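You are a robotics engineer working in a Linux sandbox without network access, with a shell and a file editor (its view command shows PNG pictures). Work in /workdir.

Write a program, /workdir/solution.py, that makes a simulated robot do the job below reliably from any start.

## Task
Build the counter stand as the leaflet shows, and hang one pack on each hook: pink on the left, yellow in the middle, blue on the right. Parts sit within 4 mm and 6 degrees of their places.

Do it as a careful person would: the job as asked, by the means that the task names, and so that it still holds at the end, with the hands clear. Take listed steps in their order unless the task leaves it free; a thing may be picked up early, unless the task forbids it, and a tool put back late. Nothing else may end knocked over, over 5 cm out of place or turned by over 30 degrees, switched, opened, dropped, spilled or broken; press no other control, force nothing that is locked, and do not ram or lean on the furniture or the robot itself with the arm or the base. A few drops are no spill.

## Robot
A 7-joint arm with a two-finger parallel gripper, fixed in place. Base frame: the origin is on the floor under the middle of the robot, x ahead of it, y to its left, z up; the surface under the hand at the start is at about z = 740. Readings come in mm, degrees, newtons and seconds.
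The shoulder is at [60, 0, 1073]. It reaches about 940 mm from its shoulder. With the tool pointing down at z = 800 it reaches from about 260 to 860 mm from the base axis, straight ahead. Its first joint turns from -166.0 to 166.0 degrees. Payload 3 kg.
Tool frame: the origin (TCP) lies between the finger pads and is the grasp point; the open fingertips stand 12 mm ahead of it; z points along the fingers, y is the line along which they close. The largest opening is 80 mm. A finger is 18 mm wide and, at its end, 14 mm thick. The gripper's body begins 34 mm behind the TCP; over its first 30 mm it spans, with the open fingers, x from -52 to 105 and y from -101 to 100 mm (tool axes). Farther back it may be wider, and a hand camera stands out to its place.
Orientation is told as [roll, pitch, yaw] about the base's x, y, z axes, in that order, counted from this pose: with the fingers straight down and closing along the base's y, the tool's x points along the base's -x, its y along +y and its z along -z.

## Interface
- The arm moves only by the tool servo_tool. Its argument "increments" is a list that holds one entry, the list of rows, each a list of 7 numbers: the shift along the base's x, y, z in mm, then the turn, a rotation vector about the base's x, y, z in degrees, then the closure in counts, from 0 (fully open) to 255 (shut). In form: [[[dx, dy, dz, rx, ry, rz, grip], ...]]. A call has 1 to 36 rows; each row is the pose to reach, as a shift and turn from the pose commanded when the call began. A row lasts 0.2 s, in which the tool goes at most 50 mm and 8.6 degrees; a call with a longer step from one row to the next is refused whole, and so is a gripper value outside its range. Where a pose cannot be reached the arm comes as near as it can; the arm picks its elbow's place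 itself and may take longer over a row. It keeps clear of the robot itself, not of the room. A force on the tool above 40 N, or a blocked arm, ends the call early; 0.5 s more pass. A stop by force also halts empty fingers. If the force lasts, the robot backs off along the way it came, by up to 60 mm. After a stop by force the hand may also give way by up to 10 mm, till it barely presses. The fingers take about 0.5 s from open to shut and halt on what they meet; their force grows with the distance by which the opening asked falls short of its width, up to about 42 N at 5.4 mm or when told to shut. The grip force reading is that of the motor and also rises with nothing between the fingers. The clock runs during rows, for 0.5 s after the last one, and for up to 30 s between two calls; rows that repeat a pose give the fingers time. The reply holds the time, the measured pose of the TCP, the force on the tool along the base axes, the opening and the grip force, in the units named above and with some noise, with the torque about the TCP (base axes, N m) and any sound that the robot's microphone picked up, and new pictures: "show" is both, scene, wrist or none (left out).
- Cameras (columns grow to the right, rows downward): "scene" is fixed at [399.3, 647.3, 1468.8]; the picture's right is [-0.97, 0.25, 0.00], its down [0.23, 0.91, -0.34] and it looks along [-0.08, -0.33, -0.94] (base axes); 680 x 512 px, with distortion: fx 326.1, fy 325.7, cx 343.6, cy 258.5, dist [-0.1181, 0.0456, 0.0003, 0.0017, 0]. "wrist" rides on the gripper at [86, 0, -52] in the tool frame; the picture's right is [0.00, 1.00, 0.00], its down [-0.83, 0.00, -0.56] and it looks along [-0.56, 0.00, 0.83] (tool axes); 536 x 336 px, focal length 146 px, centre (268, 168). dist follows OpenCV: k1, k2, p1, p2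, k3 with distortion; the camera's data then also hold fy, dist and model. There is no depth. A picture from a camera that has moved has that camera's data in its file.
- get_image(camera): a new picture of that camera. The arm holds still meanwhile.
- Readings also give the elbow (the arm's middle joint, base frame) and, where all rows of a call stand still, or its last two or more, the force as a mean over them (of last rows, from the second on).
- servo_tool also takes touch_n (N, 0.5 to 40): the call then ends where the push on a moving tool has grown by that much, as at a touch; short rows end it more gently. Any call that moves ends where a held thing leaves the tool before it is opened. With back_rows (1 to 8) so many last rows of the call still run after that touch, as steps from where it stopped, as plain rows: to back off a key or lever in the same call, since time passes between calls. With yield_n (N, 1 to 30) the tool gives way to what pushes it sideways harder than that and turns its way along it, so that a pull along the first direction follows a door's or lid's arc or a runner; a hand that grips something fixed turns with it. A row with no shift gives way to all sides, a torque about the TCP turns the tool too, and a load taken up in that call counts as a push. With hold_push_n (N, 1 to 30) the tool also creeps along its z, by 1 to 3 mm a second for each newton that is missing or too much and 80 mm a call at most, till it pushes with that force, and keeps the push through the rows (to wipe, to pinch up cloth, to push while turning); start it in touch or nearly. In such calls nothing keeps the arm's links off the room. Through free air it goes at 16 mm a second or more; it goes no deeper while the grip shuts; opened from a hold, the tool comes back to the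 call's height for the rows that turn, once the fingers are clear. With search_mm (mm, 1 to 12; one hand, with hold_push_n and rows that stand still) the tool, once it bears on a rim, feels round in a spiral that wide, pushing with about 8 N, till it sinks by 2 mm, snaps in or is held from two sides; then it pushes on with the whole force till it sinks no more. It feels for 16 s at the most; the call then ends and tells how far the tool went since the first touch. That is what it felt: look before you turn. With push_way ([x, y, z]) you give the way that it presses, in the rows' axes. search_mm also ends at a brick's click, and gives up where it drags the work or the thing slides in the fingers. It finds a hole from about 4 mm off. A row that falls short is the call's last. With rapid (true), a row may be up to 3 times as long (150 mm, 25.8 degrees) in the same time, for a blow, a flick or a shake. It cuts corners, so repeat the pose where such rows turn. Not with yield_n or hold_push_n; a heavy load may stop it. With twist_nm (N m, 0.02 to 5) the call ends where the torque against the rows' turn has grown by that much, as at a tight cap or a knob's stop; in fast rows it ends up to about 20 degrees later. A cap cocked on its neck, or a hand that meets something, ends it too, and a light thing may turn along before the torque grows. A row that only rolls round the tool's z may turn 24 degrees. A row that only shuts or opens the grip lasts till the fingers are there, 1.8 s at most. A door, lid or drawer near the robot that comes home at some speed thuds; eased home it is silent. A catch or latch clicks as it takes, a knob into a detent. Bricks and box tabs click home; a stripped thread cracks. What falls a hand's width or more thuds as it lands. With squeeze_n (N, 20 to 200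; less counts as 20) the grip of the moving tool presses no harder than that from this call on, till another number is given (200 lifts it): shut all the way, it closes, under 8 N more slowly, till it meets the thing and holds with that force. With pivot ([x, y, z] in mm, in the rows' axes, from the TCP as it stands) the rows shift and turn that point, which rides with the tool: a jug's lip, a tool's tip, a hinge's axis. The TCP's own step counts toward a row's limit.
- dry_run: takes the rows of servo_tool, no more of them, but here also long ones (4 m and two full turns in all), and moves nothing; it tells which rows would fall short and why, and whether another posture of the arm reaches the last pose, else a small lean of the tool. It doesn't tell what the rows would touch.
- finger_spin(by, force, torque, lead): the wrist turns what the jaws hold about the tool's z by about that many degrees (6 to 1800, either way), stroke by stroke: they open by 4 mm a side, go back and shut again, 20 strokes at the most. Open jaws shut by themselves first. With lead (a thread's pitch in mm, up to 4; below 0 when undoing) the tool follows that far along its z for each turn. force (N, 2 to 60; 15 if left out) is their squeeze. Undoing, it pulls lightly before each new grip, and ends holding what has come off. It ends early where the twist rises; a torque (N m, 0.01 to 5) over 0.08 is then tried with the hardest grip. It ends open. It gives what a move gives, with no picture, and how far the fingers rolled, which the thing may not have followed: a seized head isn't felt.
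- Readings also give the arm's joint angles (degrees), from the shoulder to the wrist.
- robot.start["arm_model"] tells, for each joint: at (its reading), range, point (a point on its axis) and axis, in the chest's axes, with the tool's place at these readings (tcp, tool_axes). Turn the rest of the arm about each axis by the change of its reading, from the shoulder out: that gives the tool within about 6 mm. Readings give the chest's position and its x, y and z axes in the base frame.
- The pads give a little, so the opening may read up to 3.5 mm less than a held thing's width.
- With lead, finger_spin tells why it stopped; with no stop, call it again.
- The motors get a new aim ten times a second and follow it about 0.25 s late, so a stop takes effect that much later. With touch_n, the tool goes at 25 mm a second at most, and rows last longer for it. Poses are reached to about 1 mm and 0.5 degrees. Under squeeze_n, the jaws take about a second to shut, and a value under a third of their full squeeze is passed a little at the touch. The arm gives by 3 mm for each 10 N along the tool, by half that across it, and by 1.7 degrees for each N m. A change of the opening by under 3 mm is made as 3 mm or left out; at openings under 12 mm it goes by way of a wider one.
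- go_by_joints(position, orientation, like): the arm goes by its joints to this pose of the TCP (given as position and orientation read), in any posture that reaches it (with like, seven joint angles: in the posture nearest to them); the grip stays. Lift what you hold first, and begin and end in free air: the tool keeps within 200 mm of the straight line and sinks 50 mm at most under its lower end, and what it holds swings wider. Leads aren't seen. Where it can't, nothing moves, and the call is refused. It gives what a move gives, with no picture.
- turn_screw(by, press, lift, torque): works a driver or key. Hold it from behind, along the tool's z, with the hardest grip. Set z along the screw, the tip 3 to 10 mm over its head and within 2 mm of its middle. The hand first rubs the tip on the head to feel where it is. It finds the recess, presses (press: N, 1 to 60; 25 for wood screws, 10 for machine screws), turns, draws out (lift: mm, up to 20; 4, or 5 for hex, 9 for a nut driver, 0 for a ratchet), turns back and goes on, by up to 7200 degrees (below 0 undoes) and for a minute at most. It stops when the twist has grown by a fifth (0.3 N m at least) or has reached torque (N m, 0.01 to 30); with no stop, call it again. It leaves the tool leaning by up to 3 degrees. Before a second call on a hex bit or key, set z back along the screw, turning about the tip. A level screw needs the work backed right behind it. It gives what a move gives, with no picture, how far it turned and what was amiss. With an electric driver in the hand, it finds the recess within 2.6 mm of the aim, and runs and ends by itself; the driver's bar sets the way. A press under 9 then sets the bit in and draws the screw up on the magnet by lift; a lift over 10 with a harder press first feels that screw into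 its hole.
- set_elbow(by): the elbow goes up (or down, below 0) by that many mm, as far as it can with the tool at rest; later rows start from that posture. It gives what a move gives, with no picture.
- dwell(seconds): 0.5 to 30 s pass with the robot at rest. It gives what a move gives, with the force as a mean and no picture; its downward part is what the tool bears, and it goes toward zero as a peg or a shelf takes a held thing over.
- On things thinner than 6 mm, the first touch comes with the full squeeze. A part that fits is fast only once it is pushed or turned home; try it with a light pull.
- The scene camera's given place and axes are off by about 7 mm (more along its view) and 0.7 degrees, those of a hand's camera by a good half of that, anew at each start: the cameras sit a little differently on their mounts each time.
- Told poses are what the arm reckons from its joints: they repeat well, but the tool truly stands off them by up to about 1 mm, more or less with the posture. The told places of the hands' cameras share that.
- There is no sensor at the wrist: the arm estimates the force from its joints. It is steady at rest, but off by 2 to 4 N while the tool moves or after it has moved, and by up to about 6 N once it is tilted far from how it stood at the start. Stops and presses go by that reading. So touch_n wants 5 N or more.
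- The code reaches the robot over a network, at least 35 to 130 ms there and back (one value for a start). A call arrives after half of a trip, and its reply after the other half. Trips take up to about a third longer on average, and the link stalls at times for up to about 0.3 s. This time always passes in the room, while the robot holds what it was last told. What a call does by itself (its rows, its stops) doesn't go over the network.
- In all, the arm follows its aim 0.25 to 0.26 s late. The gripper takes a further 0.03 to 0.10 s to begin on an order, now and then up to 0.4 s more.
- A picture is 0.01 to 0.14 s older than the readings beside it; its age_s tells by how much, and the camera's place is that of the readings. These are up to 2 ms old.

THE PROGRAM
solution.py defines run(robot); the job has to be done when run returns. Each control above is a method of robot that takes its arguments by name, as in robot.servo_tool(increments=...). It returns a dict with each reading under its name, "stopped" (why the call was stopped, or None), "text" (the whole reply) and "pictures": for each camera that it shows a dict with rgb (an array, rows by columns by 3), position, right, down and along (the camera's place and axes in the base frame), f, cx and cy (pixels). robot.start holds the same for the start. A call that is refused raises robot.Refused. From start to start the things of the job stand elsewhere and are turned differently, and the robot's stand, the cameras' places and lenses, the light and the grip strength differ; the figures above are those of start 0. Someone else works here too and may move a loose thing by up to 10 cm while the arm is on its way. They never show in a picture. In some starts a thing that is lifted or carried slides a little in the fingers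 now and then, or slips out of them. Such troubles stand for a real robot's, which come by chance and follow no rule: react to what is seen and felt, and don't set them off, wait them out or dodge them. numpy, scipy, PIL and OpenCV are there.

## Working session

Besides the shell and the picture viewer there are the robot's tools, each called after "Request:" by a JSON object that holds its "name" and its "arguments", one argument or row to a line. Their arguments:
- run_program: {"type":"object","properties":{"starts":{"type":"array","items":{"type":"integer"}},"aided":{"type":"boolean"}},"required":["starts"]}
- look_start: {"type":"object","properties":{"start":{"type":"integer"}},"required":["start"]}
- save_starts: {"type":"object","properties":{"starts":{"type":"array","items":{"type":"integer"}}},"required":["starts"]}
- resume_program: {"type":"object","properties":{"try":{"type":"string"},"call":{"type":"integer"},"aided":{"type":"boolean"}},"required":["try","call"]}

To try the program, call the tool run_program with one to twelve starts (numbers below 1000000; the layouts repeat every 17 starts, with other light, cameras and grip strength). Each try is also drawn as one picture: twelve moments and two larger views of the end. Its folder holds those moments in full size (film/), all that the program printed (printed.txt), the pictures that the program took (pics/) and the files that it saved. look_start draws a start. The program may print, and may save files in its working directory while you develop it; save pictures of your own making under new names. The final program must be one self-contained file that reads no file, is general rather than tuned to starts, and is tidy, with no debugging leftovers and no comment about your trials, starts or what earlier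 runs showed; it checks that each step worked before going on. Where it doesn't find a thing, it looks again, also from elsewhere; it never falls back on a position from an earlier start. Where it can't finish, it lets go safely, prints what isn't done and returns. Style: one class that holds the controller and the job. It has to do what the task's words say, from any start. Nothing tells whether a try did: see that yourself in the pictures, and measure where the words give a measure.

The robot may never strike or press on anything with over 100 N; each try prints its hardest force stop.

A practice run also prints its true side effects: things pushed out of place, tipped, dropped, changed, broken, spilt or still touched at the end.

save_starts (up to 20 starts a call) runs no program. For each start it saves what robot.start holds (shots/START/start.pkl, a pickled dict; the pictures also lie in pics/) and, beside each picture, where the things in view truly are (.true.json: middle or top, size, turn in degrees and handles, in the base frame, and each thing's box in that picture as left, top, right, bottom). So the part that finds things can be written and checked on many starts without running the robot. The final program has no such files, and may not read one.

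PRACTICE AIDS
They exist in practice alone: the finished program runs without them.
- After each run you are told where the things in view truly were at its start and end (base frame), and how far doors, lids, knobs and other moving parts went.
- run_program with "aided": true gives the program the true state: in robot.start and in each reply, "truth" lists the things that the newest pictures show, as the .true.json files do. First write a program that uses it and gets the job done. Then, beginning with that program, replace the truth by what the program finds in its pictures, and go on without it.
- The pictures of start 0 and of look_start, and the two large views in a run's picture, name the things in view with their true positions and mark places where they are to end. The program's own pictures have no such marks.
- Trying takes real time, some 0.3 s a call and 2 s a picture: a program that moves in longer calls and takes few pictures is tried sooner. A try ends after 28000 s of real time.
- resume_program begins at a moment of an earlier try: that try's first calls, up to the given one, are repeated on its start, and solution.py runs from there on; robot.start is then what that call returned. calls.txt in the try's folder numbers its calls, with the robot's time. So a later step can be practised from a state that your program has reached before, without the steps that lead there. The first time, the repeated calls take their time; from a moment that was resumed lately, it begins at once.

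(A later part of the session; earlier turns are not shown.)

```bash
cd /workdir/src; cat c_vision.py
```

```text
    # ------------------------------------------------------------------ pictures

    def _view(self, reply, camera="wrist"):
        """A picture with its camera's told pose in the robot's frame."""
        picture = reply["pictures"][camera]
        told = np.eye(4)
        axes = np.column_stack([picture[name] for name in ("right", "down", "along")])
        told[:3, :3] = Rotation.from_matrix(axes).as_matrix()
        told[:3, 3] = picture["position"]
        tool = self._tool_in_robot(self.reply)
        if camera == "wrist":
            self.mount = inv(tool) @ told if self.mount is None else self.mount
            told = tool @ self.mount
        view = Record(rgb=np.asarray(picture["rgb"]), told=told, on_hand=camera == "wrist", colours=None,
                      focal=np.array([picture["f"], picture.get("fy", picture["f"])]),
                      centre=np.array([picture["cx"], picture["cy"]]) - 0.5, dist=picture.get("dist"),
                      tool=tool, opening=self.reply["opening"])
        self._aim(view)
        return view

    def _aim(self, view):
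        """Sets a view's pose in the stand's frame and blanks what the hand covers in it."""
        view.pose = inv(self.frame) @ view.told @ (self.eye if view.on_hand else np.eye(4))
        view.blank = np.zeros(view.rgb.shape[:2], np.uint8)
        if view.on_hand:
            tool = inv(self.frame) @ view.tool
            for corners in hand_solids(view.opening)[:7]:
                self._paint(view.blank, view, transform(tool, corners))
            view.blank = cv2.dilate(view.blank, np.ones((self.hand_rim, self.hand_rim), np.uint8))

    @staticmethod
    def _project(view, points):
        """The pixels of points, and whether they fall into the picture."""
        local = (points - view.pose[:3, 3]) @ view.pose[:3, :3]
        flat = local[..., :2] / np.maximum(local[..., 2:], 1)
        seen = local[..., 2] > 12
        if view.dist is not None:
            k1, k2, p1, p2, k3 = view.dist
            x, y = flat[..., 0], flat[..., 1]
            r2 = x * x + y * y
            gain = 1 + r2 * (k1 + r2 * (k2 + r2 * k3))
            flat = np.stack([x * gain + 2 * p1 * x * y + p2 * (r2 + 2 * x * x),
                             y * gain + 2 * p2 * x * y + p1 * (r2 + 2 * y * y)], -1)
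            seen &= r2 < 3
        pixels = flat * view.focal + view.centre
        height, width = view.rgb.shape[:2]
        u, v = pixels[..., 0], pixels[..., 1]
        return pixels, seen & (u > 2) & (u < width - 3) & (v > 2) & (v < height - 3)

    def _paint(self, mask, view, corners, value=1):
        if ((corners - view.pose[:3, 3]) @ view.pose[:3, 2]).min() > 5:
            pixels = np.clip(self._project(view, corners)[0], -5000, 5000)
            cv2.fillConvexPoly(mask, cv2.convexHull(np.round(pixels).astype(np.int32)), value)

    def _shade(self, points, views):
        """The median colour in which the views show these points."""
        shades = []
        for view in views:
            pixels, seen = self._project(view, points)
            shades.extend(view.rgb[tuple(pixels[seen, ::-1].astype(int).T)])
        return (np.median(shades, 0) + 4).astype(np.float32)

    def _colours(self, view):
        """How much each pixel looks like each of the colours that matter."""
        if view.colours is None:
            smooth = cv2.GaussianBlur(view.rgb.astype(np.float32), (0, 0), 0.6)
            level = (smooth + 4) / (self.white if view.on_hand else np.ones(3, np.float32))
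            red, blue = np.log(level[..., 0] / level[..., 1]), np.log(level[..., 2] / level[..., 1])
            light = level.max(2) / np.percentile(level.max(2)[view.blank == 0], 80)
            tint = np.hypot(red, 0.7 * blue)
            table = ramp(np.hypot(red - self.table_tint[0], blue - self.table_tint[2]) / norm(self.table_tint), 0.6, 0.35)
            view.colours = {
                "table": table,
                "bright": ramp(level.min(2), 0, np.percentile(level.min(2), 99)) * ramp(tint, 0.6, 0.15),
                "white": ramp(tint, 0.26, 0.15) * ramp(light, 0.5, 0.8) * (1 - table),
                "dark": ramp(tint * ramp(light, -0.1, 0.35), 0.3, 0.18) * ramp(light, 0.68, 0.45),
                "orange": ramp(red, 0.34, 0.5) * ramp(blue, -0.05, -0.2),
                "purple": ramp(red, 0.05, 0.18) * ramp(blue - red, 0, 0.15),
                "yellow": ramp(-blue - 1.5 * np.maximum(red, 0), 0.2, 0.5),
                "pink": ramp(red, 0.08, 0.22) * ramp(blue, -0.12, 0) * ramp(red - blue, 0, 0.1),
                "blue": ramp(blue, 0.08, 0.17) * ramp(red, -0.04, -0.13) * ramp(light, 0.3, 0.45) * (1 - table),
            }
        return view.colours

    def _others(self, thing=None):
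        """The things whose places are known, but for one."""
        return [other for other in self.things if other.sure and other is not thing]

    def _depths(self, view, things):
        """How far from the camera each pixel shows one of these things."""
        depths = np.full(view.blank.shape, np.inf)
        for thing in things:
            for (shade, corners), planes in zip(thing.shape.solids, thing.shape.planes @ inv(thing.pose) @ view.pose):
                mask, front = np.zeros_like(view.blank), planes[planes[:, 3] > 0]
                self._paint(mask, view, transform(thing.pose, corners))
                if shade != "clear" and len(front) and mask.any():
                    pixels = cv2.findNonZero(mask)[:, 0]
                    slopes = (pixels - view.centre) / view.focal @ front[:, :2].T + front[:, 2]
                    spots = pixels[:, 1], pixels[:, 0]
                    depths[spots] = np.minimum(depths[spots], (front[:, 3] / np.maximum(-slopes, 1e-3)).max(1))
        return depths

    def _layers(self, views, others):
        """For each view the depth of known things, and the colours less what these and the hand account for."""
        layers = []
        for view in views:
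            layers.append({"depth": self._depths(view, others) + 3})
            for colour in self._colours(view):
                known = np.zeros_like(view.blank)
                for thing in others:
                    for shade, corners in thing.shape.solids:
                        if shade == colour:
                            self._paint(known, view, transform(thing.pose, corners))
                blank = view.blank | cv2.dilate(known, np.ones((3, 3), np.uint8))
                layers[-1][colour] = np.where(blank, -1, self._colours(view)[colour])
        return layers

    def _share(self, colour, points, views, layers):
        """The mean of a colour over groups of points and the views that show them, near ones first."""
        total, count = 0, 0.08 * points.shape[-2]
        for view, layer in zip(views, layers):
            pixels, seen = self._project(view, points)
            pixels = np.where(seen[..., None], pixels + 0.5, 0).astype(int)
            spots = pixels[..., 1], pixels[..., 0]
            behind = (points - view.pose[:3, 3]) @ view.pose[:3, 2] > layer["depth"][spots]
            values = np.where(behind, -1, layer[colour][spots])
            nearness = (2.5 * view.focal[0] / norm(points[..., :1, :] - view.pose[:3, 3], axis=-1)) ** 2 * seen
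            total = total + (nearness * np.maximum(values, 0)).sum(-1)
            count = count + (nearness * np.where(values < 0, 0.4, 1)).sum(-1)
        return total / count

    def _support(self, kind, poses, views, layers):
        """How well the colours bear out a thing at each of these poses, up to about 1."""
        scores = []
        for batch in np.array_split(poses, 1 + len(poses) // 5000):
            sunk = -(batch[:, 2, :3] @ kind.shape.corners.T).min(1) - batch[:, 2, 3]
            scores.append(sum(weight * self._share(colour, transform(batch, points), views, layers)
                              for colour, points, weight in kind.marks) - np.maximum(sunk - 2, 0) / 40)
        return np.concatenate(scores)

    def _climb(self, kind, start, pivot, spread, views, layers):
        """Improves a pose by its colours, with random steps in the frame of a pivot."""
        mean, spread = np.zeros(6), np.array(spread, float)
        scale = spread + 1e-6
        for _ in range(7):
            steps = mean + spread * self.random.standard_normal((200, 6))
            scores = self._support(kind, pivot @ from_twist(steps) @ inv(pivot) @ start, views, layers)
            best = steps[np.argsort(0.002 * ((steps / scale) ** 2).sum(1) - scores)[:25]]
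            mean, spread = best.mean(0), 0.7 * best.std(0) + 0.3 * spread
        return pivot @ from_twist(mean) @ inv(pivot) @ start

    def _contrast(self, thing, views, layers):
        """How much more of its colours lie inside a thing's outline than around it, up to 1."""
        colours = thing.shape.colours
        sums = np.zeros((len(colours), 2, 2))
        for view, layer in zip(views, layers):
            labels, behind = np.zeros_like(view.blank), self._depths(view, [thing]) > layer["depth"]
            for shade, corners in thing.shape.solids:
                self._paint(labels, view, transform(thing.pose, corners), (*colours, "clear").index(shade) + 1)
            for k, colour in enumerate(colours):
                inside = (labels == k + 1).astype(np.uint8)
                wide, close = (cv2.dilate(inside, np.ones((size, size), np.uint8)) for size in (9, 3))
                shown = np.where(behind & (inside > 0), -1, layer[colour])
                for side, region in enumerate((inside > 0, (wide > close) & (labels <= len(colours)))):
                    values = shown[region]
                    sums[k, side] += values[values > 0].sum(), (values >= 0).sum() + 0.3 * (values < 0).sum()
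        means = sums[..., 0] / (sums[..., 1] + 10)
        return float(np.mean(means[:, 0] - means[:, 1]))

    def _standing_seeds(self, kind, views, layers, area):
        """Poses in which a thing may stand ready within an area."""
        key = transform(kind.rest, np.array([kind.key], float))[0]
        spots = lattice(*(np.arange(low, high, kind.cell) for low, high in area), key[2])
        shares = self._share(kind.marks[0][0], spots[:, None], views, layers)
        spots, shares = spots[shares > 0.2], shares[shares > 0.2]
        ring = 8 * kind.cell * lattice(SIDES, SIDES, 0)
        order = np.argsort(0.7 * self._share(kind.marks[0][0], spots[:, None] + ring, views, layers) - shares)
        turns = np.array([pose(rz=yaw) @ pose(*-key) @ kind.rest for yaw in range(0, 360, 6)])
        return (shifts(spots[order[:6000 // len(views)]])[:, None] @ turns).reshape(-1, 4, 4)

    def _cloud(self, colour, reach, views, layers):
        """Points within reach of a support that show a colour from all sides, in small patches as in large ones."""
        points = []
        for view, layer in zip(views, layers):
            patches = (layer[colour] > 0.5).astype(np.float32)
            odds = (patches / (cv2.blur(patches, (31, 31)) + 0.05)).ravel().astype(float) + 1e-9
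            rows, columns = np.unravel_index(self.random.choice(odds.size, 12000, p=odds / odds.sum()), patches.shape)
            rays = np.c_[(np.c_[columns, rows] - view.centre) / view.focal, np.ones(len(rows))] @ view.pose[:3, :3].T
            drops = view.pose[2, 3] - 320 * self.random.random(len(rays)) ** 3
            points.append(view.pose[:3, 3] + rays * (drops / np.maximum(-rays[:, 2], 0.01))[:, None])
        points = np.concatenate(points)
        points = points[((points[:, :2] > TABLE[:, 0]) & (points[:, :2] < TABLE[:, 1])).all(1)]
        props = cKDTree(np.vstack([transform(thing.pose, thing.shape.points[::4]) for thing in self._others()]))
        points = points[np.minimum(points[:, 2] - 20, props.query(points)[0]) < reach]
        shares = self._share(colour, points[:, None], views, layers)
        witnesses = sum(self._project(view, points)[1] for view in views)
        odds = np.where(witnesses > 1, shares ** 5, 0) + 1e-12
        return points[self.random.choice(len(points), 1200, p=odds / odds.sum())]

    def _fallen_seeds(self, kind, views, layers):
        """Poses of any tilt that bring pairs of a thing's marks onto pairs of points of their colour."""
        seeds = []
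        for colour in kind.shape.colours:
            marks = np.vstack([points for shade, points, weight in kind.marks if shade == colour and weight > 0])
            cloud = self._cloud(colour, 0.8 * kind.shape.size.max(), views, layers)
            own, seen = (points[self.random.integers(len(points), size=(2, 600000))] for points in (marks, cloud))
            spans = norm(own[0] - own[1], axis=1), norm(seen[0] - seen[1], axis=1)
            pairs = np.flatnonzero((np.abs(spans[0] - spans[1]) < 3) & (spans[0] > kind.shape.size.max() / 4))[:12000]
            ups = QUARTER_TURNS[self.random.integers(24, size=len(pairs)), :3, 2]
            ups = ups + self.random.standard_normal(ups.shape) * self.random.choice((0.02, 0.5), (len(ups), 1))
            seeds.append(from_lines(*seen[:, pairs], (1e-6, 0, 1)) @ inv(from_lines(*own[:, pairs], ups)))
        return np.concatenate(seeds)

    def _weigh(self, name, start, spread, views, layers):
        """A thing that is fitted to the edges from a pose, with its score; none is scored where one is known."""
        thing = new_thing(name, start, views)
        self._fit(thing, views, middle_of(thing), np.add(spread, 0.3))
        if all(overlap(thing, other) < 0.7 for other in self._others() if other.name == name):
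            support = self._support(thing.kind, thing.pose[None], views, layers)[0]
            thing.score = (support + self._match(thing, views) + 2 * self._contrast(thing, views, layers)) / 4
        return thing

    def _refine(self, name, seeds, count, spread, views, layers):
        """Things fitted from the best supported of the seeds that differ."""
        kind, guesses = KINDS[name], []
        if not len(seeds):
            return guesses
        scores = self._support(kind, seeds, views, layers)
        pivots = seeds @ shifts(kind.shape.middle)
        while len(guesses) < count and scores.max() > 0.15:
            best = scores.argmax()
            found = self._climb(kind, seeds[best], pivots[best], spread, views, layers)
            thing = self._weigh(name, found, spread, views, layers)
            if thing.score:
                guesses.append(thing)
            likeness = (seeds[:, :3, :3] * seeds[best, :3, :3]).sum(1)
            if kind.two_faced:
                likeness[:, :2] = np.abs(likeness[:, :2])
            scores[(likeness.sum(1) > 2.7) & (norm(pivots - pivots[best], axis=(1, 2)) < 5 * kind.cell)] = -1
            scores -= 0.01
        return guesses

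    @staticmethod
    def _best_apart(guesses):
        """The guesses in the order of their scores, less those that overlap a better one."""
        found = []
        for thing in sorted(guesses, key=lambda guess: -guess.score):
            if all(overlap(thing, other) < 0.25 for other in found):
                found.append(thing)
        return found

    def _find_standing(self, name, views, area, count=1):
        """The likeliest things of a kind that stand ready and are not known yet."""
        layers = self._layers(views, self._others())
        seeds = self._standing_seeds(KINDS[name], views, layers, area)
        spread = SPREADS.get(name, (3, 3, 1, 0, 0, 4))
        return self._best_apart(self._refine(name, seeds, 3 * count + 2, spread, views, layers))[:count]

    def _find_fallen(self, name, views, guess, likely):
        """The likeliest things of a kind that are not known yet; they may lie in any way, but some poses are likely."""
        if len(views) < 2:
            return []
        kind = KINDS[name]
        layers = self._layers(views, self._others())
        levers = np.sqrt((kind.shape.size ** 2).sum() - kind.shape.size ** 2) / 2
        spread = np.r_[5, 5, 5, np.minimum(np.degrees(7 / levers), 14)]
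        guesses = [self._weigh(name, start, spread / 3, views, layers) for start in likely]
        for thing in guesses:
            thing.score *= 1.2
        guesses += self._refine(name, guess[None], 1, spread / 3, views, layers)
        guesses += self._refine(name, self._fallen_seeds(kind, views, layers), 8, spread, views, layers)
        for best in self._best_apart(guesses)[:1]:
            turned = middle_of(best) @ QUARTER_TURNS @ shifts(-kind.shape.middle)
            guesses += self._refine(name, turned, 8, spread, views, layers)
        for thing in self._best_apart(guesses)[:2] if name in ("bar", "upright") else ():
            guesses.append(self._weigh(name, levelled(thing), spread / 6, views, layers))
            guesses[-1].score += 0.03
        for thing in guesses if name in ("strip", "header") else ():
            both = np.array([thing.pose, middle_of(thing) @ pose(rx=180) @ shifts(-kind.shape.middle)])
            thing.pose = both[self._support(kind, both, views, layers).argmax()]
        return self._best_apart(guesses)

    # ------------------------------------------------------------------ edges

    def _outline(self, thing, view):
        """Those of a thing's edge points that a view shows, and the edges' normals in the picture."""
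        points = transform(thing.pose, thing.shape.points)
        pixels, seen = self._project(view, points)
        ahead = self._project(view, points + 0.5 * thing.shape.ways @ thing.pose[:3, :3].T)[0] - pixels
        index = np.flatnonzero(seen & (norm(ahead, axis=1) > 0.08))
        if thing is not self.held:
            index = index[view.blank[pixels[index, 1].astype(int), pixels[index, 0].astype(int)] == 0]
        for body in (thing, *([self.hand] if thing is self.held else self._others(thing))):
            index = index[~hidden(points[index], view.pose[:3, 3], body)]
        normals = ahead[index, ::-1] * (-1, 1) / norm(ahead[index], axis=1, keepdims=True)
        return index, pixels[index], normals

    @staticmethod
    def _edges(view, pixels, normals, reach):
        """How far along each normal the nearest clear edge lies, and how strong it is."""
        offsets = np.arange(-reach - 1.5, reach + 1.51, 0.5)
        image, profile = view.rgb.astype(np.float32), 0
        for side in (-1, 0, 1):
            line = pixels[:, None] + offsets[:, None] * normals[:, None] + side * normals[:, None, ::-1] * (-1, 1)
            profile = profile + cv2.remap(image, line.astype(np.float32), None, cv2.INTER_CUBIC,
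                                          borderMode=cv2.BORDER_REPLICATE) / 3
        slope = norm(profile[:, 2:] - profile[:, :-2], axis=2)
        before, at, after, offsets = slope[:, :-2], slope[:, 1:-1], slope[:, 2:], offsets[2:-2]
        merit = ((at >= before) & (at > after) & (at > 4)) * np.sqrt(at) * np.exp(-(offsets / reach) ** 2)
        peak = np.arange(len(merit)), merit.argmax(1)
        before, at, after = before[peak], at[peak], after[peak]
        fine = np.clip(0.5 * (before - after) / (before - 2 * at + after - 1e-9), -1, 1)
        return offsets[peak[1]] + 0.5 * fine, at * (merit[peak] > 0)

    def _match(self, thing, views):
        """The share of a thing's edges that the views show in its colours; a half if it is out of sight."""
        hits = {colour: [0.5] * 6 for colour in thing.shape.colours}
        for view in views:
            index, pixels, normals = self._outline(thing, view)
            if len(index):
                offsets, strengths = self._edges(view, pixels, normals, 1.5)
                spots = tuple(np.round(pixels[:, ::-1]).astype(int).T)
                for colour in hits:
                    own = cv2.dilate(self._colours(view)[colour], np.ones((5, 5), np.uint8))[spots]
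                    hits[colour].extend((own * (np.abs(offsets) < 0.9) * (strengths > 0))[thing.shape.shades[index] == colour])
        return np.mean([np.mean(values) for values in hits.values()])

    def _agreement(self, thing, view, way):
        """How clearly a view shows those of a thing's edges that tell how far it lies along a way."""
        index, pixels, normals = self._outline(thing, view)
        if not len(index):
            return 0
        flow = self._project(view, transform(thing.pose, thing.shape.points[index]) + way)[0] - pixels
        weights = np.minimum(np.abs((flow * normals).sum(1)), 1.5)
        weights[thing.shape.shades[index] == "clear"] *= 0.3
        offsets, strengths = self._edges(view, pixels, normals, 2.5)
        return np.average(np.minimum(strengths / 60, 1) * np.exp(-(offsets / 1.3) ** 2), weights=weights + 1e-9)

    def _fit(self, thing, views, pivot, spread, reaches=(3, 2, 1.5, 1.5), calibrate=False):
        """Moves a thing's pose onto the edges in the views.

        The spread says how far the thing may be off in the pivot's frame.  To calibrate is to
        correct the place of the hand's camera along with it.
        """
        start, eye, state = inv(pivot) @ thing.pose, self.eye, np.zeros(12)
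        stiffness = np.r_[spread, [8, 8, 8, 1, 1, 1] if calibrate else np.full(6, 1e-3)] ** -2.0
        for reach in reaches:
            rows, misses, weights = [], [], []
            for view in views:
                index, pixels, normals = self._outline(thing, view)
                if not len(index):
                    continue
                offsets, strengths = self._edges(view, pixels, normals, reach)
                points = transform(thing.pose, thing.shape.points[index])
                local = transform(inv(view.pose), points)
                pull = normals * view.focal / local[:, 2:]
                pull = np.c_[pull, -(pull * local[:, :2]).sum(1) / local[:, 2]]
                push = pull @ view.pose[:3, :3].T @ pivot[:3, :3]
                lever = transform(inv(pivot), points) - state[:3]
                rows.append(np.c_[push, np.radians(np.cross(lever, push)), -pull, -np.radians(np.cross(local, pull))])
                misses.append(offsets)
                weights.append(np.minimum(strengths / 25, 1))
            if not rows:
                return
            rows, misses, weights = map(np.concatenate, (rows, misses, weights))
            step = np.zeros(12)
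            for _ in range(8):
                trust = weights / (1 + (4 * (misses - rows @ step) / reach) ** 2)
                step = np.linalg.solve(rows.T @ (rows * trust[:, None]) + np.diag(stiffness),
                                       rows.T @ (trust * misses) - stiffness * state)
            state += step
            thing.pose = pivot @ from_twist(state[:6]) @ start
            if calibrate:
                self.eye = eye @ from_twist(state[6:])
                for view in views:
                    self._aim(view)
```

```bash
cd /workdir/src; sed -n 1,280p e_job.py
```

```text
    # ------------------------------------------------------------------ looking

    def _photo(self, camera="wrist"):
        return self._view(self.robot.get_image(camera=camera), camera)

    def _roomy(self, goals):
        """Whether the hand can stand freely at each of these poses."""
        opening = max(self.opening, self.reply["opening"])
        return self._clearance(goals[:, None], self._posture(goals), opening, CLUTTER)[:, 0] > 12

    def _look_from(self, goals):
        """Takes a picture from each of the poses that the hand can get to."""
        return [self._photo() for goal in goals[self._roomy(goals)] if self._travel(goal)]

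    def _look_at(self, point, distance, count):
        """Takes pictures of a point from well spread sides, from farther off where there is no room."""
        pitches, yaws, scales = lattice((-20, 0, 20), range(0, 360, 30), (1, 1.3, 1.7)).T
        turns = stations(*((*point, pitch, yaw) for pitch, yaw in zip(pitches, yaws)))
        goals = turns @ shifts(-self.mount[:3, 3] - np.outer(scales * distance, SIGHT))
        sights, eyes = goals[:, :3, :3] @ SIGHT, (goals @ self.mount)[:, :3, 3]
        covered = [any(hidden(np.array([point]) - 15 * sight, eye, other)[0] for other in self._others())
                   for sight, eye in zip(sights, eyes)]
        wrists = self._posture(goals)[:, 6]
        merits = np.where(self._roomy(goals), -scales - covered - np.abs(wrists) / 1000, -np.inf)
        chosen, novelty = [], np.ones(len(goals))
        for _ in range(count):
            chosen.append((merits + novelty + 0.1 * sights[:, 2]).argmax())
            novelty = np.minimum(novelty, norm(sights - sights[chosen[-1]], axis=1))
            merits[chosen[-1]] = -np.inf
        return self._look_from(goals[sorted(chosen, key=lambda k: wrists[k] * -self.reply["joint angles"][6])])

    def _rebase(self, base, views):
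        """Makes the base's measured pose the origin of the stand's frame."""
        self.frame, base.pose = self.frame @ base.pose, np.eye(4)
        for view in views:
            self._aim(view)
            view.colours = None

    def _find_base(self):
        """Finds the base, calibrates the hand's camera on it, and gives the pictures taken for that."""
        self.frame, self.eye, self.hand_rim, self.things = pose(z=TABLE_HEIGHT), np.eye(4), 31, []
        if self.mishap:
            self._run([pose(rz=-np.copysign(25, self.tool[1, 3])) @ self.tool], 30)
        self.things = self._find_standing("base", [self._photo("scene"), self._photo()], ((150, 950), (-800, 800)))
        if not self.things or self.things[0].score < 0.3:
            raise RuntimeError("the base was not found")
        base, kind, spread = self.things[0], KINDS["base"], (10, 10, 1, 0.005, 0.005, 2)
        base.pose = pose(*base.pose[:2, 3], rz=heading(base.pose))
        self._rebase(base, [])
        views = self._look_from(OVERVIEW if self.tool[1, 3] < 0 else OVERVIEW[::-1])
        if len(views) < 2:
            raise RuntimeError("the base is out of reach")
        white = self._shade(kind.marks[0][1], views)
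        table = self._shade(BASE_RIM, views) / white
        self.white, self.table_tint = white / white[1], np.log(table / table[1])
        base.pose = self._climb(kind, base.pose, base.pose, (12, 12, 0, 0, 0, 2), views, self._layers(views, []))
        self._fit(base, views, base.pose, spread, (4, 3, 3, 2, 1.5, 1.5), calibrate=True)
        self.hand_rim = 7
        self._rebase(base, views)
        if self._match(base, views) < 0.3:
            raise RuntimeError("the base was not found")
        views += self._look_from(BASE_VIEWS)
        self._fit(base, views, base.pose, spread, (4, 3, 2, 1.5, 1.5, 1), calibrate=True)
        self._rebase(base, views)
        return views

    def _survey(self):
        """Finds the base, the parts that stand ready, and where the table is bare."""
        views = self._find_base() + self._look_from(STOCK_VIEWS)
        for name, count in COUNTS.items():
            while count:
                found = [thing for thing in self._find_standing(name, views, TABLE, count) if thing.score > FAIR_SCORE]
                if not found:
                    break
                count -= len(found)
                self.things += found
                for thing in found:
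                    thing.sure = max(thing.score, self._match(thing, views) - 0.1) > 0.47 or name not in HANDLING
        self.things += [new_thing("holder", thing.pose, body=HOLDERS[thing.name])
                        for thing in self._others() if thing.name in HOLDERS]
        cells = lattice(*(np.arange(low, high, MAP_CELL) for low, high in TABLE), 0)[:, None]
        bare = np.max([self._share("table", cells, [view], self._layers([view], [])) for view in views], 0) > 0.5
        bare = np.pad(bare.reshape(self.room.shape)[1:-1, 1:-1].astype(np.uint8), 1)
        self.room = MAP_CELL * cv2.distanceTransform(bare, cv2.DIST_L2, 3)
        self._list_missing()
        self.mishap = None

    def _list_missing(self):
        """Notes the parts that are still to be found."""
        for name in HANDLING:
            for _ in range(COUNTS[name] - sum(thing.name == name for thing in self.things)):
                self.things.append(new_thing(name, pose(*SEARCH_SPOTS[0], -POST_LENGTH)))
                self.things[-1].sure = False

    def _open(self):
        """The places, in their order, that are empty and could bear a part."""
        return (place for place in self.places if not place.thing and all(support.thing for support in place.supports))

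    def _doubt(self, thing):
        """Marks a part as one that has to be found anew."""
        thing.sure = False
        for place in self.places:
            if place.thing is thing:
                place.thing = None

    def _measure(self, thing, views, spread, pivot=None, earlier=()):
        """Measures a part anew, doubts it if the views don't show it there, and tells whether they do."""
        before = thing.pose
        self._fit(thing, [*earlier, *views], middle_of(thing) if pivot is None else pivot, spread, (5, 3, 2, 1.5, 1.5))
        thing.views = [*earlier, *views]
        if self._match(thing, views) < LEAST_MATCH:
            thing.pose = before
            self._doubt(thing)
        return thing.sure

    def _sightings(self, thing):
        """Seeks a part where it was last and then all over the table; yields what a close look finds."""
        last, tried = middle_of(thing)[:3, 3], []
        likely = [thing.origin, *(self._goal(place) for place in self._open() if place.name == thing.name)]
        spots = [(*spot, thing.shape.middle[2]) for spot in (last[:2], *SEARCH_SPOTS)]
        for spot in [last] * int(last[2] > spots[0][2] + 40) + spots:
            views = self._look_at(spot, 300 + thing.shape.size[2] / 4, 3)
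            guesses = self._find_fallen(thing.name, views, thing.pose, likely)[:2]
            while guesses:
                guess = guesses.pop(0)
                middle = middle_of(guess)[:3, 3]
                if guess.score < 0.25 or any(norm(middle - point) < 20 for point in tried):
                    continue
                tried.append(middle)
                thing.pose = guess.pose
                views = self._look_at(middle, 150 + thing.shape.size.max() / 6, 4)
                for found in self._find_fallen(thing.name, views, guess.pose, likely)[:1]:
                    if norm(middle_of(found)[:3, 3] - middle) < 35:
                        yield found
                    elif found.score > FAIR_SCORE:
                        guesses.insert(0, found)

    def _locate(self, thing):
        """Replaces a doubted part by its first clear sighting, or else by the best one if that is fair."""
        best = None
        for found in self._sightings(thing):
            best = found if not best or found.score > best.score else best
            if best.score > CLEAR_SCORE:
                break
        self.things = [other for other in self.things if other is not thing]
        if best and best.score > FAIR_SCORE:
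            best.astray = True
            self.things.append(best)

    def _take_stock(self):
        """After a mishap checks all parts; finds those in doubt, and sees which places are filled."""
        if self.mishap:
            views = self._look_from(OVERVIEW if self.tool[1, 3] < 0 else OVERVIEW[::-1])
            for thing in self._others():
                if thing.name in HANDLING and self._match(thing, views) < LEAST_MATCH:
                    self._doubt(thing)
            self.mishap = None
        for thing in [thing for thing in self.things if not thing.sure]:
            self._locate(thing)
        for place in self._open():
            place.thing = next((thing for thing in self._loose(place.name) if self._sits(thing, place)), None)

    # ------------------------------------------------------------------ choosing a move

    def _loose(self, name=None):
        """The known parts, of one kind or of all, that are not in a place."""
        return [thing for thing in self._others() if thing.name in HANDLING and name in (None, thing.name)
                and not any(place.thing is thing for place in self.places)]

    def _efforts(self, thing, at, entry, grasps, roll=0):
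        """What each grasp costs on a part at a pose (endless where there is no room), and the wrist's angle."""
        tools = at @ grasps.pose @ pose(rx=roll)
        costs, wrists = np.full(len(tools), np.inf), np.zeros(len(tools))
        able = (tools[:, 2, 2] < LEVEL) & (grasps.sink * roll == 0)
        if able.any():
            steps = interpolate([*around(at, entry), at], 26, 7) @ inv(at)
            paths = np.concatenate([steps @ tools[able, None],
                                    tools[able, None] @ interpolate([np.eye(4), BACK], 26, 7)[1:]], 1)
            joints = self._posture(paths[:, 0])
            gaps = self._clearance(paths, joints, opening_for(thing, grasps.width[able], roll), 0, thing).min(1)
            costs[able], wrists[able] = np.where(gaps > -1, cramp(gaps), np.inf), joints[:, 6]
        return costs, wrists

    def _takes(self, thing, grasps, wrists=0):
        """The ways to take a part as it lies, one for each grasp that has room."""
        ways = list(itertools.product(HANDLING[thing.name].rolls, (0, 180) if thing.kind.two_faced else (0,)))
        costs = []
        for roll, flip in ways:
            at = thing.pose @ pose(rz=flip)
            efforts, turned = self._efforts(thing, at, [LIFT], grasps, roll)
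            for snag in self.snags:
                offs = difference(snag, at @ grasps.pose @ pose(rx=roll))
                efforts += 10 * np.exp(-((offs / 16) ** 2).sum(1))
            costs.append(efforts + grasps.cost + abs(roll) / 2.5 + np.abs(turned - wrists) / 200)
        return [Record(thing=thing, index=k, grasp=grasps[k], cost=cost, roll=ways[way][0], flip=ways[way][1],
                       stop=None, frees=None)
                for k, (cost, way) in enumerate(zip(np.min(costs, 0), np.argmin(costs, 0))) if cost < np.inf]

    def _direct_move(self, thing, goal, usual=False):
        """The best move that brings a part straight into its place, or None."""
        grasps = HANDLING[thing.name].usual if usual else grasps_for(thing)
        efforts, wrists = self._efforts(thing, goal, HANDLING[thing.name].entry[:-1], grasps)
        able = efforts < np.inf
        moves = self._takes(thing, grasps[able], wrists[able]) if able.any() else []
        for move in moves:
            move.cost += efforts[able][move.index]
        return min(moves, key=lambda move: move.cost, default=None)

    def _stops(self, thing, rests):
        """Poses in which a part can be set down on bare table or on an upright, with their costs."""
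        spots = lattice(*(np.arange(low, high, 30) for low, high in TABLE), 0)
        stops = []
        for yaw in range(0, 360, 30):
            for rest in rests:
                poses = shifts(spots) @ pose(rz=yaw) @ rest
                room = self._room_at(transform(poses, thing.shape.points[::4])).min(1)
                costs = norm(spots[:, :2] - PARKING, axis=1) / 60 + np.maximum(50 - room, 0) / 10
                stops += [(poses[k], costs[k]) for k in np.argsort(costs + 1000 * (room < 20))[:2] if room[k] >= 20]
            stops += [(post.thing.pose @ pose(z=POST_LENGTH, rz=yaw) @ perch, 6)
                      for post in self.places[:2] if post.thing for perch in HANDLING[thing.name].perches]
        others = [other for other in self._others(thing) if other.name != "upright" or other.astray]
        return [(stop, cost) for stop, cost in stops
                if not any(overlap(Record(shape=thing.shape, pose=stop), other) for other in others)]

    def _stopover_move(self, thing, goal=None):
        """The best move that sets a part down so that it can go on to its goal, or at least be stood up; or None."""
        way, grasps, best = HANDLING[thing.name], grasps_for(thing), None
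        moves = sorted(self._takes(thing, grasps), key=lambda move: move.cost)[:40]
        onward = np.where(way.grasps.pose[:, 2, 2] < -0.6, 60, np.inf)
        if goal is None:
            onward[:len(way.usual)] = 0
        else:
            onward = np.minimum(onward, self._efforts(thing, goal, way.entry[:-1], way.grasps)[0])
        onward += way.grasps.cost
        for stop, cost in self._stops(thing, way.rests) if moves else ():
            costs = self._efforts(thing, stop, SET_DOWN[:-1], grasps[[move.index for move in moves]])[0]
            costs += [move.cost + cost for move in moves]
            if costs.min() < (best.cost if best else np.inf):
                later = np.argsort(onward + 1000 * ((stop @ way.grasps.pose)[:, 2, 2] > LEVEL))[:40]
                costs += (self._efforts(thing, stop, [LIFT], way.grasps[later])[0] + onward[later]).min()
            if costs.min() < (best.cost if best else np.inf):
                best = Record(**{**vars(moves[costs.argmin()]), "cost": costs.min(), "stop": stop})
        return best

    def _clearing_move(self, thing, goal):
        """The move that sets aside a loose neighbour which keeps a part from its goal, or None."""
        points = np.vstack([transform(at, thing.shape.points) for at in (thing.pose, goal)])
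        neighbours = sorted((other for other in self._loose() if other is not thing), key=lambda other: norm(
            points[:, None] - transform(other.pose, other.shape.points[::3]), axis=2).min())
        for neighbour in neighbours[:3]:
            things, self.things = self.things, [other for other in self.things if other is not neighbour]
            freed = self._direct_move(thing, goal) or self._stopover_move(thing, goal)
            self.things = things
            move = freed and self._stopover_move(neighbour)
            if move:
                move.frees = thing
                return move
        return None

    def _choose(self, place):
        """The next move for a place.  Stray parts go first; hooks for the right side come from the right."""
        goal, loose = self._goal(place), self._loose(place.name)
        side = -1 if goal[1, 3] < -20 and place.name == "hook" else 1
        plans = partial(self._direct_move, usual=True), self._direct_move, self._stopover_move, self._clearing_move
        for astray, plan in itertools.product((True, False), plans):
            moves = [move for thing in loose if thing.astray == astray and (move := plan(thing, goal))]
            if moves:
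                return min(moves, key=lambda move: move.cost + side * norm(move.thing.pose[:2, 3]) / 80)
        place.tries += 2
        for thing in loose:
            self._doubt(thing)
        raise RuntimeError(f"no {place.name} can be taken")

    # ------------------------------------------------------------------ handling

    def _bring(self, goal):
        if not self._travel(goal):
            raise RuntimeError("there is no free way")
```

```bash
cd /workdir/src; sed -n 281,520p e_job.py
```

```text
    def _take(self, move):
        """Looks at a part from just above, grips it and lifts it."""
        thing, grasp = move.thing, move.grasp
        thing.origin = thing.pose = thing.pose @ pose(rz=move.flip)
        rolled = grasp.pose @ pose(rx=move.roll)
        self.snags.append(thing.pose @ rolled)
        self.opening = opening_for(thing, grasp.width, move.roll)
        self._bring(thing.pose @ rolled @ BACK)
        spread = (3, 3, 3, 2, 2, 2) if thing.astray else (3, 3, 1, 0.5, 1, 2)
        if not self._measure(thing, [self._photo()], spread, earlier=thing.views):
            self.snags.pop()
            raise RuntimeError(f"the {thing.name} is no longer where it was")
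        tool = thing.pose @ rolled
        if not (self._feel(tool @ pose(z=-40)) and self._feel(tool, 3)):
            self._abandon(thing, f"the fingers met something on their way to the {thing.name}")
        if grasp.sink:
            self._feel(tool @ pose(z=grasp.sink), 1)
            self._run([self.tool @ pose(z=-0.4)], 1)
        self._set_opening(0, squeeze_n=20 if grasp.width > 30 else 200)
        if not max(0.4 * grasp.width, 0.95 * grasp.width - 3.5) < self.reply["opening"] < grasp.width + 2:
            self._set_opening(opening_for(thing, grasp.width, move.roll))
            self._abandon(thing, f"the fingers missed the {thing.name}")
        self.snags.pop()
        off = difference(np.eye(4), inv(self.tool) @ tool)
        self.held, self.held_width = thing, grasp.width
        self.grip = from_twist(off * (1, 0, 1, 0, 1, 0)) @ inv(grasp.pose)
        if not self._run([LIFT @ self.tool], 8, touch_n=25):
            self.snags.append(tool)
            self._run([tool], 4, touch_n=12)
            self._release()
            self._doubt(thing)
            raise RuntimeError(f"the {thing.name} did not come free")

    def _abandon(self, thing, reason):
        self._feel(self.tool @ BACK)
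        self._doubt(thing)
        raise RuntimeError(reason)

    def _release(self):
        """Opens the fingers and draws them back."""
        thing, self.held = self.held, None
        self._set_opening(opening_for(thing, self.held_width))
        self._feel(self.tool @ BACK, 8)

    def _gauge(self, view):
        """Measures how the part sits in the fingers; it may have slid down between them."""
        thing, tool = self.held, self.tool
        self.hand = Record(pose=tool, shape=shape(*[("clear", s) for s in hand_solids(self.held_width + 0.2)[:7]]))
        self._fit(thing, [view], tool, (0.01, 0.5, 0.01, 0.5, 0.01, 0.5), (3, 2, 1.5))
        way = tool[:3, :3] @ (-tool[2, 0], 0, 0.1 - tool[2, 2])
        way /= norm(way)
        starts, merits = shifts(np.outer(SLIDES, way)) @ thing.pose, []
        for thing.pose in starts:
            merits.append(self._agreement(thing, view, way))
        thing.pose = starts[np.argmax(merits * np.where(SLIDES < 2, 1, 0.9))]
        self._fit(thing, [view], tool, (1.5, 0.3, 0.7, 0.3, 1.5, 0.3))
        self.grip = inv(tool) @ thing.pose

    def _set_down(self, stop):
        """Lowers the held part till it touches, and lets go of it."""
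        thing = self.held
        self._bring(around(stop, SET_DOWN)[0] @ inv(self.grip))
        self._gauge(self._photo())
        above, near, below = around(stop, SET_DOWN) @ inv(self.grip)
        if self._feel(above) and self._feel(near):
            self._feel(below, 1)
        thing.origin = thing.pose
        self._release()
        self._doubt(thing)

    def _unload(self):
        """Sets the held part down: in one of its rests, or as it is held, or at last on whatever is under it."""
        thing = self.held
        grasp = np.rec.array([(inv(self.grip), self.held_width, 0, 0)], GRASP)
        as_held = pose(*-middle_of(thing)[:2, 3], -transform(thing.pose, thing.shape.corners)[:, 2].min()) @ thing.pose
        for rests in (HANDLING[thing.name].rests, [as_held]):
            if not self.held:
                return
            stops = [(cost + self._efforts(thing, stop, SET_DOWN[:-1], grasp)[0][0], stop)
                     for stop, cost in self._stops(thing, rests)]
            cost, stop = min(stops, key=lambda entry: entry[0], default=(np.inf, None))
            if cost < np.inf:
                self._attempt(partial(self._set_down, stop))
        if self.held:
            self._feel(pose(z=-self.tool[2, 3]) @ self.tool, 3)
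            self._release()
            self._doubt(thing)

    def _enter(self, path, height):
        """Feels along the way into a place, and tells whether the part got below a height; if not, it backs out."""
        done = 0
        while done < len(path) - 1 and self._feel(path[done]):
            done += 1
        if done == len(path) - 1:
            self._feel(path[-1])
            if self.held.pose[2, 3] < height:
                return True
        self._run(path[:max(done, 1)][::-1], 8)
        return False

    def _put(self, place):
        """Brings the held part into its place, lets go and checks how it sits."""
        thing, way = self.held, HANDLING[place.name]
        self._bring(around(self._goal(place), way.entry)[0] @ inv(self.grip))
        for *nudge, slack in way.tries:
            view = self._photo()
            self._gauge(view)
            if len(place.supports) == 1:
                support = place.supports[0].thing
                if not self._measure(support, [view], (1, 1, 0.5, 0.3, 1, 0.5), earlier=support.views[-1:]):
                    raise RuntimeError(f"the {support.name} is no longer in its place")
            goal = self._goal(place)
            if self._enter(pose(*nudge) @ around(goal, way.entry) @ inv(self.grip), goal[2, 3] + slack):
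                break
        else:
            raise RuntimeError(f"the {thing.name} did not go into its place")
        self._release()
        thing.pose, thing.astray, place.thing = goal, False, thing
        self._check(place, [self._photo()], (2, 2, 1, 0.5, 2, 1))

    # ------------------------------------------------------------------ the job

    @staticmethod
    def _places():
        """The leaflet's steps in their order; a place's spot is given in the frame of what bears it."""
        def place(name, spot, *supports):
            places.append(Record(name=name, spot=np.array([spot], float), supports=supports, thing=None, tries=0))
            return places[-1]

        places = []
        posts = [place("upright", (0, side * POST_Y, SOCKET_FLOOR)) for side in SIDES]
        place("strip", (CHANNEL_X, 0, CHANNEL_FLOOR))
        for floor in CRADLE_FLOORS:
            bar = place("bar", (CRADLE_X, 0, floor), *posts)
            hooks = {colour: place("hook", (0, NOTCHES[colour], NOTCH_FLOOR), bar)
                     for colour in ("blue", "pink", "yellow")}
            for colour, hook in hooks.items():
                place(colour, (PACK_X, 0, ARM_TOP), hook)
        place("header", (0, 0, SLOT_FLOOR - HEADER_TAB), *posts)
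        return places

    @staticmethod
    def _goal(place):
        """The pose in which a part belongs, by the measured poses of what bears it."""
        bearers = [support.thing.pose for support in place.supports] or [np.eye(4)]
        points = transform(np.array(bearers), place.spot)[:, 0]
        if len(bearers) == 2:
            dx, dy, _ = points[0] - points[1]
            return pose(*points.mean(0), rz=np.degrees(np.arctan2(-dx, dy)))
        return pose(*points[0]) @ pose(z=-HOLE[1] if place.name in NOTCHES else 0)

    def _sits(self, thing, place):
        """Whether a part is in a place; a pack may hang anywhere along its hook."""
        if thing.kind.two_faced and thing.pose[0, 0] < 0:
            thing.pose = thing.pose @ pose(rz=180)
        anchor, limits = (pose(z=HOLE[1]), (24, 7, 4.5, 12, 12, 25)) if place.name in NOTCHES else (
            shifts(thing.shape.middle), (3.5, 3.5, 3.5, 6, 8, 6))
        return (np.abs(difference(self._goal(place) @ anchor, thing.pose @ anchor)) < limits).all()

    def _check(self, place, views, spread, pivot=None):
        """Measures the part in a place, and doubts it unless it sits there."""
        thing = place.thing
        if self._measure(thing, views, spread, pivot) and not self._sits(thing, place):
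            self._doubt(thing)

    def _measure_posts(self, posts):
        views = self._look_from(POST_VIEWS)
        for post in posts:
            post.thing.pose = self._goal(post)
            self._check(post, views, (0.4, 0.4, 0.5, 0.5, 0.5, 0.7), post.thing.pose @ pose(z=15))
        if not all(post.thing for post in posts):
            raise RuntimeError("an upright is not in its socket")

    def _free_hemmed_bar(self):
        """Sets a bar aside if the uprights would later stand in the way of taking it."""
        self._take_stock()
        bars, grasps = self._loose("bar"), HANDLING["bar"].usual
        costs, things = [], self.things
        for self.things in (things + [new_thing("upright", self._goal(post)) for post in self.places[:2]], things):
            costs.append([min((move.cost for move in self._takes(bar, grasps)), default=50) for bar in bars])
        for bar, after, before in zip(bars, *costs):
            if (after > before + 2 or bar.pose[0, 3] > 0) and (move := self._stopover_move(bar)):
                self._take(move)
                self._set_down(move.stop)
                self._take_stock()

    def _advance(self):
        """Makes one move for the first place that is open; with none left, inspects the whole stand."""
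        if self.held:
            self._unload()
        self._take_stock()
        place = next((place for place in self._open() if place.tries < TRIES), None)
        if place is None:
            return self._inspect()
        place.tries += 1
        if not self._loose(place.name):
            place.tries += 3
            return self._list_missing()
        if len(place.supports) == 2:
            self._measure_posts(place.supports)
        move = self._choose(place)
        self._take(move)
        if move.frees:
            self._doubt(move.frees)
        return self._put(place) if move.stop is None else self._set_down(move.stop)

    def _inspect(self):
        views = self._look_from(FRONT_VIEWS)
        for place in self.places:
            if place.thing and all(support.thing for support in place.supports):
                spread = (8, 3, 1, 3, 3, 5) if place.name in NOTCHES else (1, 2, 1, 0.5, 1, 0.5)
                self._check(place, views, spread)
        self.inspected = all(thing.sure for thing in self.things)

    def _attempt(self, step):
        """Runs a step, and tells whether it went through."""
        try:
            step()
        except (RuntimeError, self.robot.Refused) as mishap:
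            self.mishap = str(mishap)
            return False
        return True

    def build(self):
        if any(self._attempt(self._survey) for _ in range(5)):
            self._attempt(self._free_hemmed_bar)
            for _ in range(MOVES):
                if self._attempt(self._advance) and self.inspected:
                    break
            if self.held:
                self._attempt(self._unload)
            if not self.inspected:
                self._attempt(partial(self._bring, HOME))
        left = [place.name + " pack" * (place.name in NOTCHES) for place in self.places if not place.thing]
        print(f"Not done: {', '.join(left)}." if left else "The stand is built and the packs hang on their hooks.")


def run(robot):
    StandBuilder(robot).build()
```

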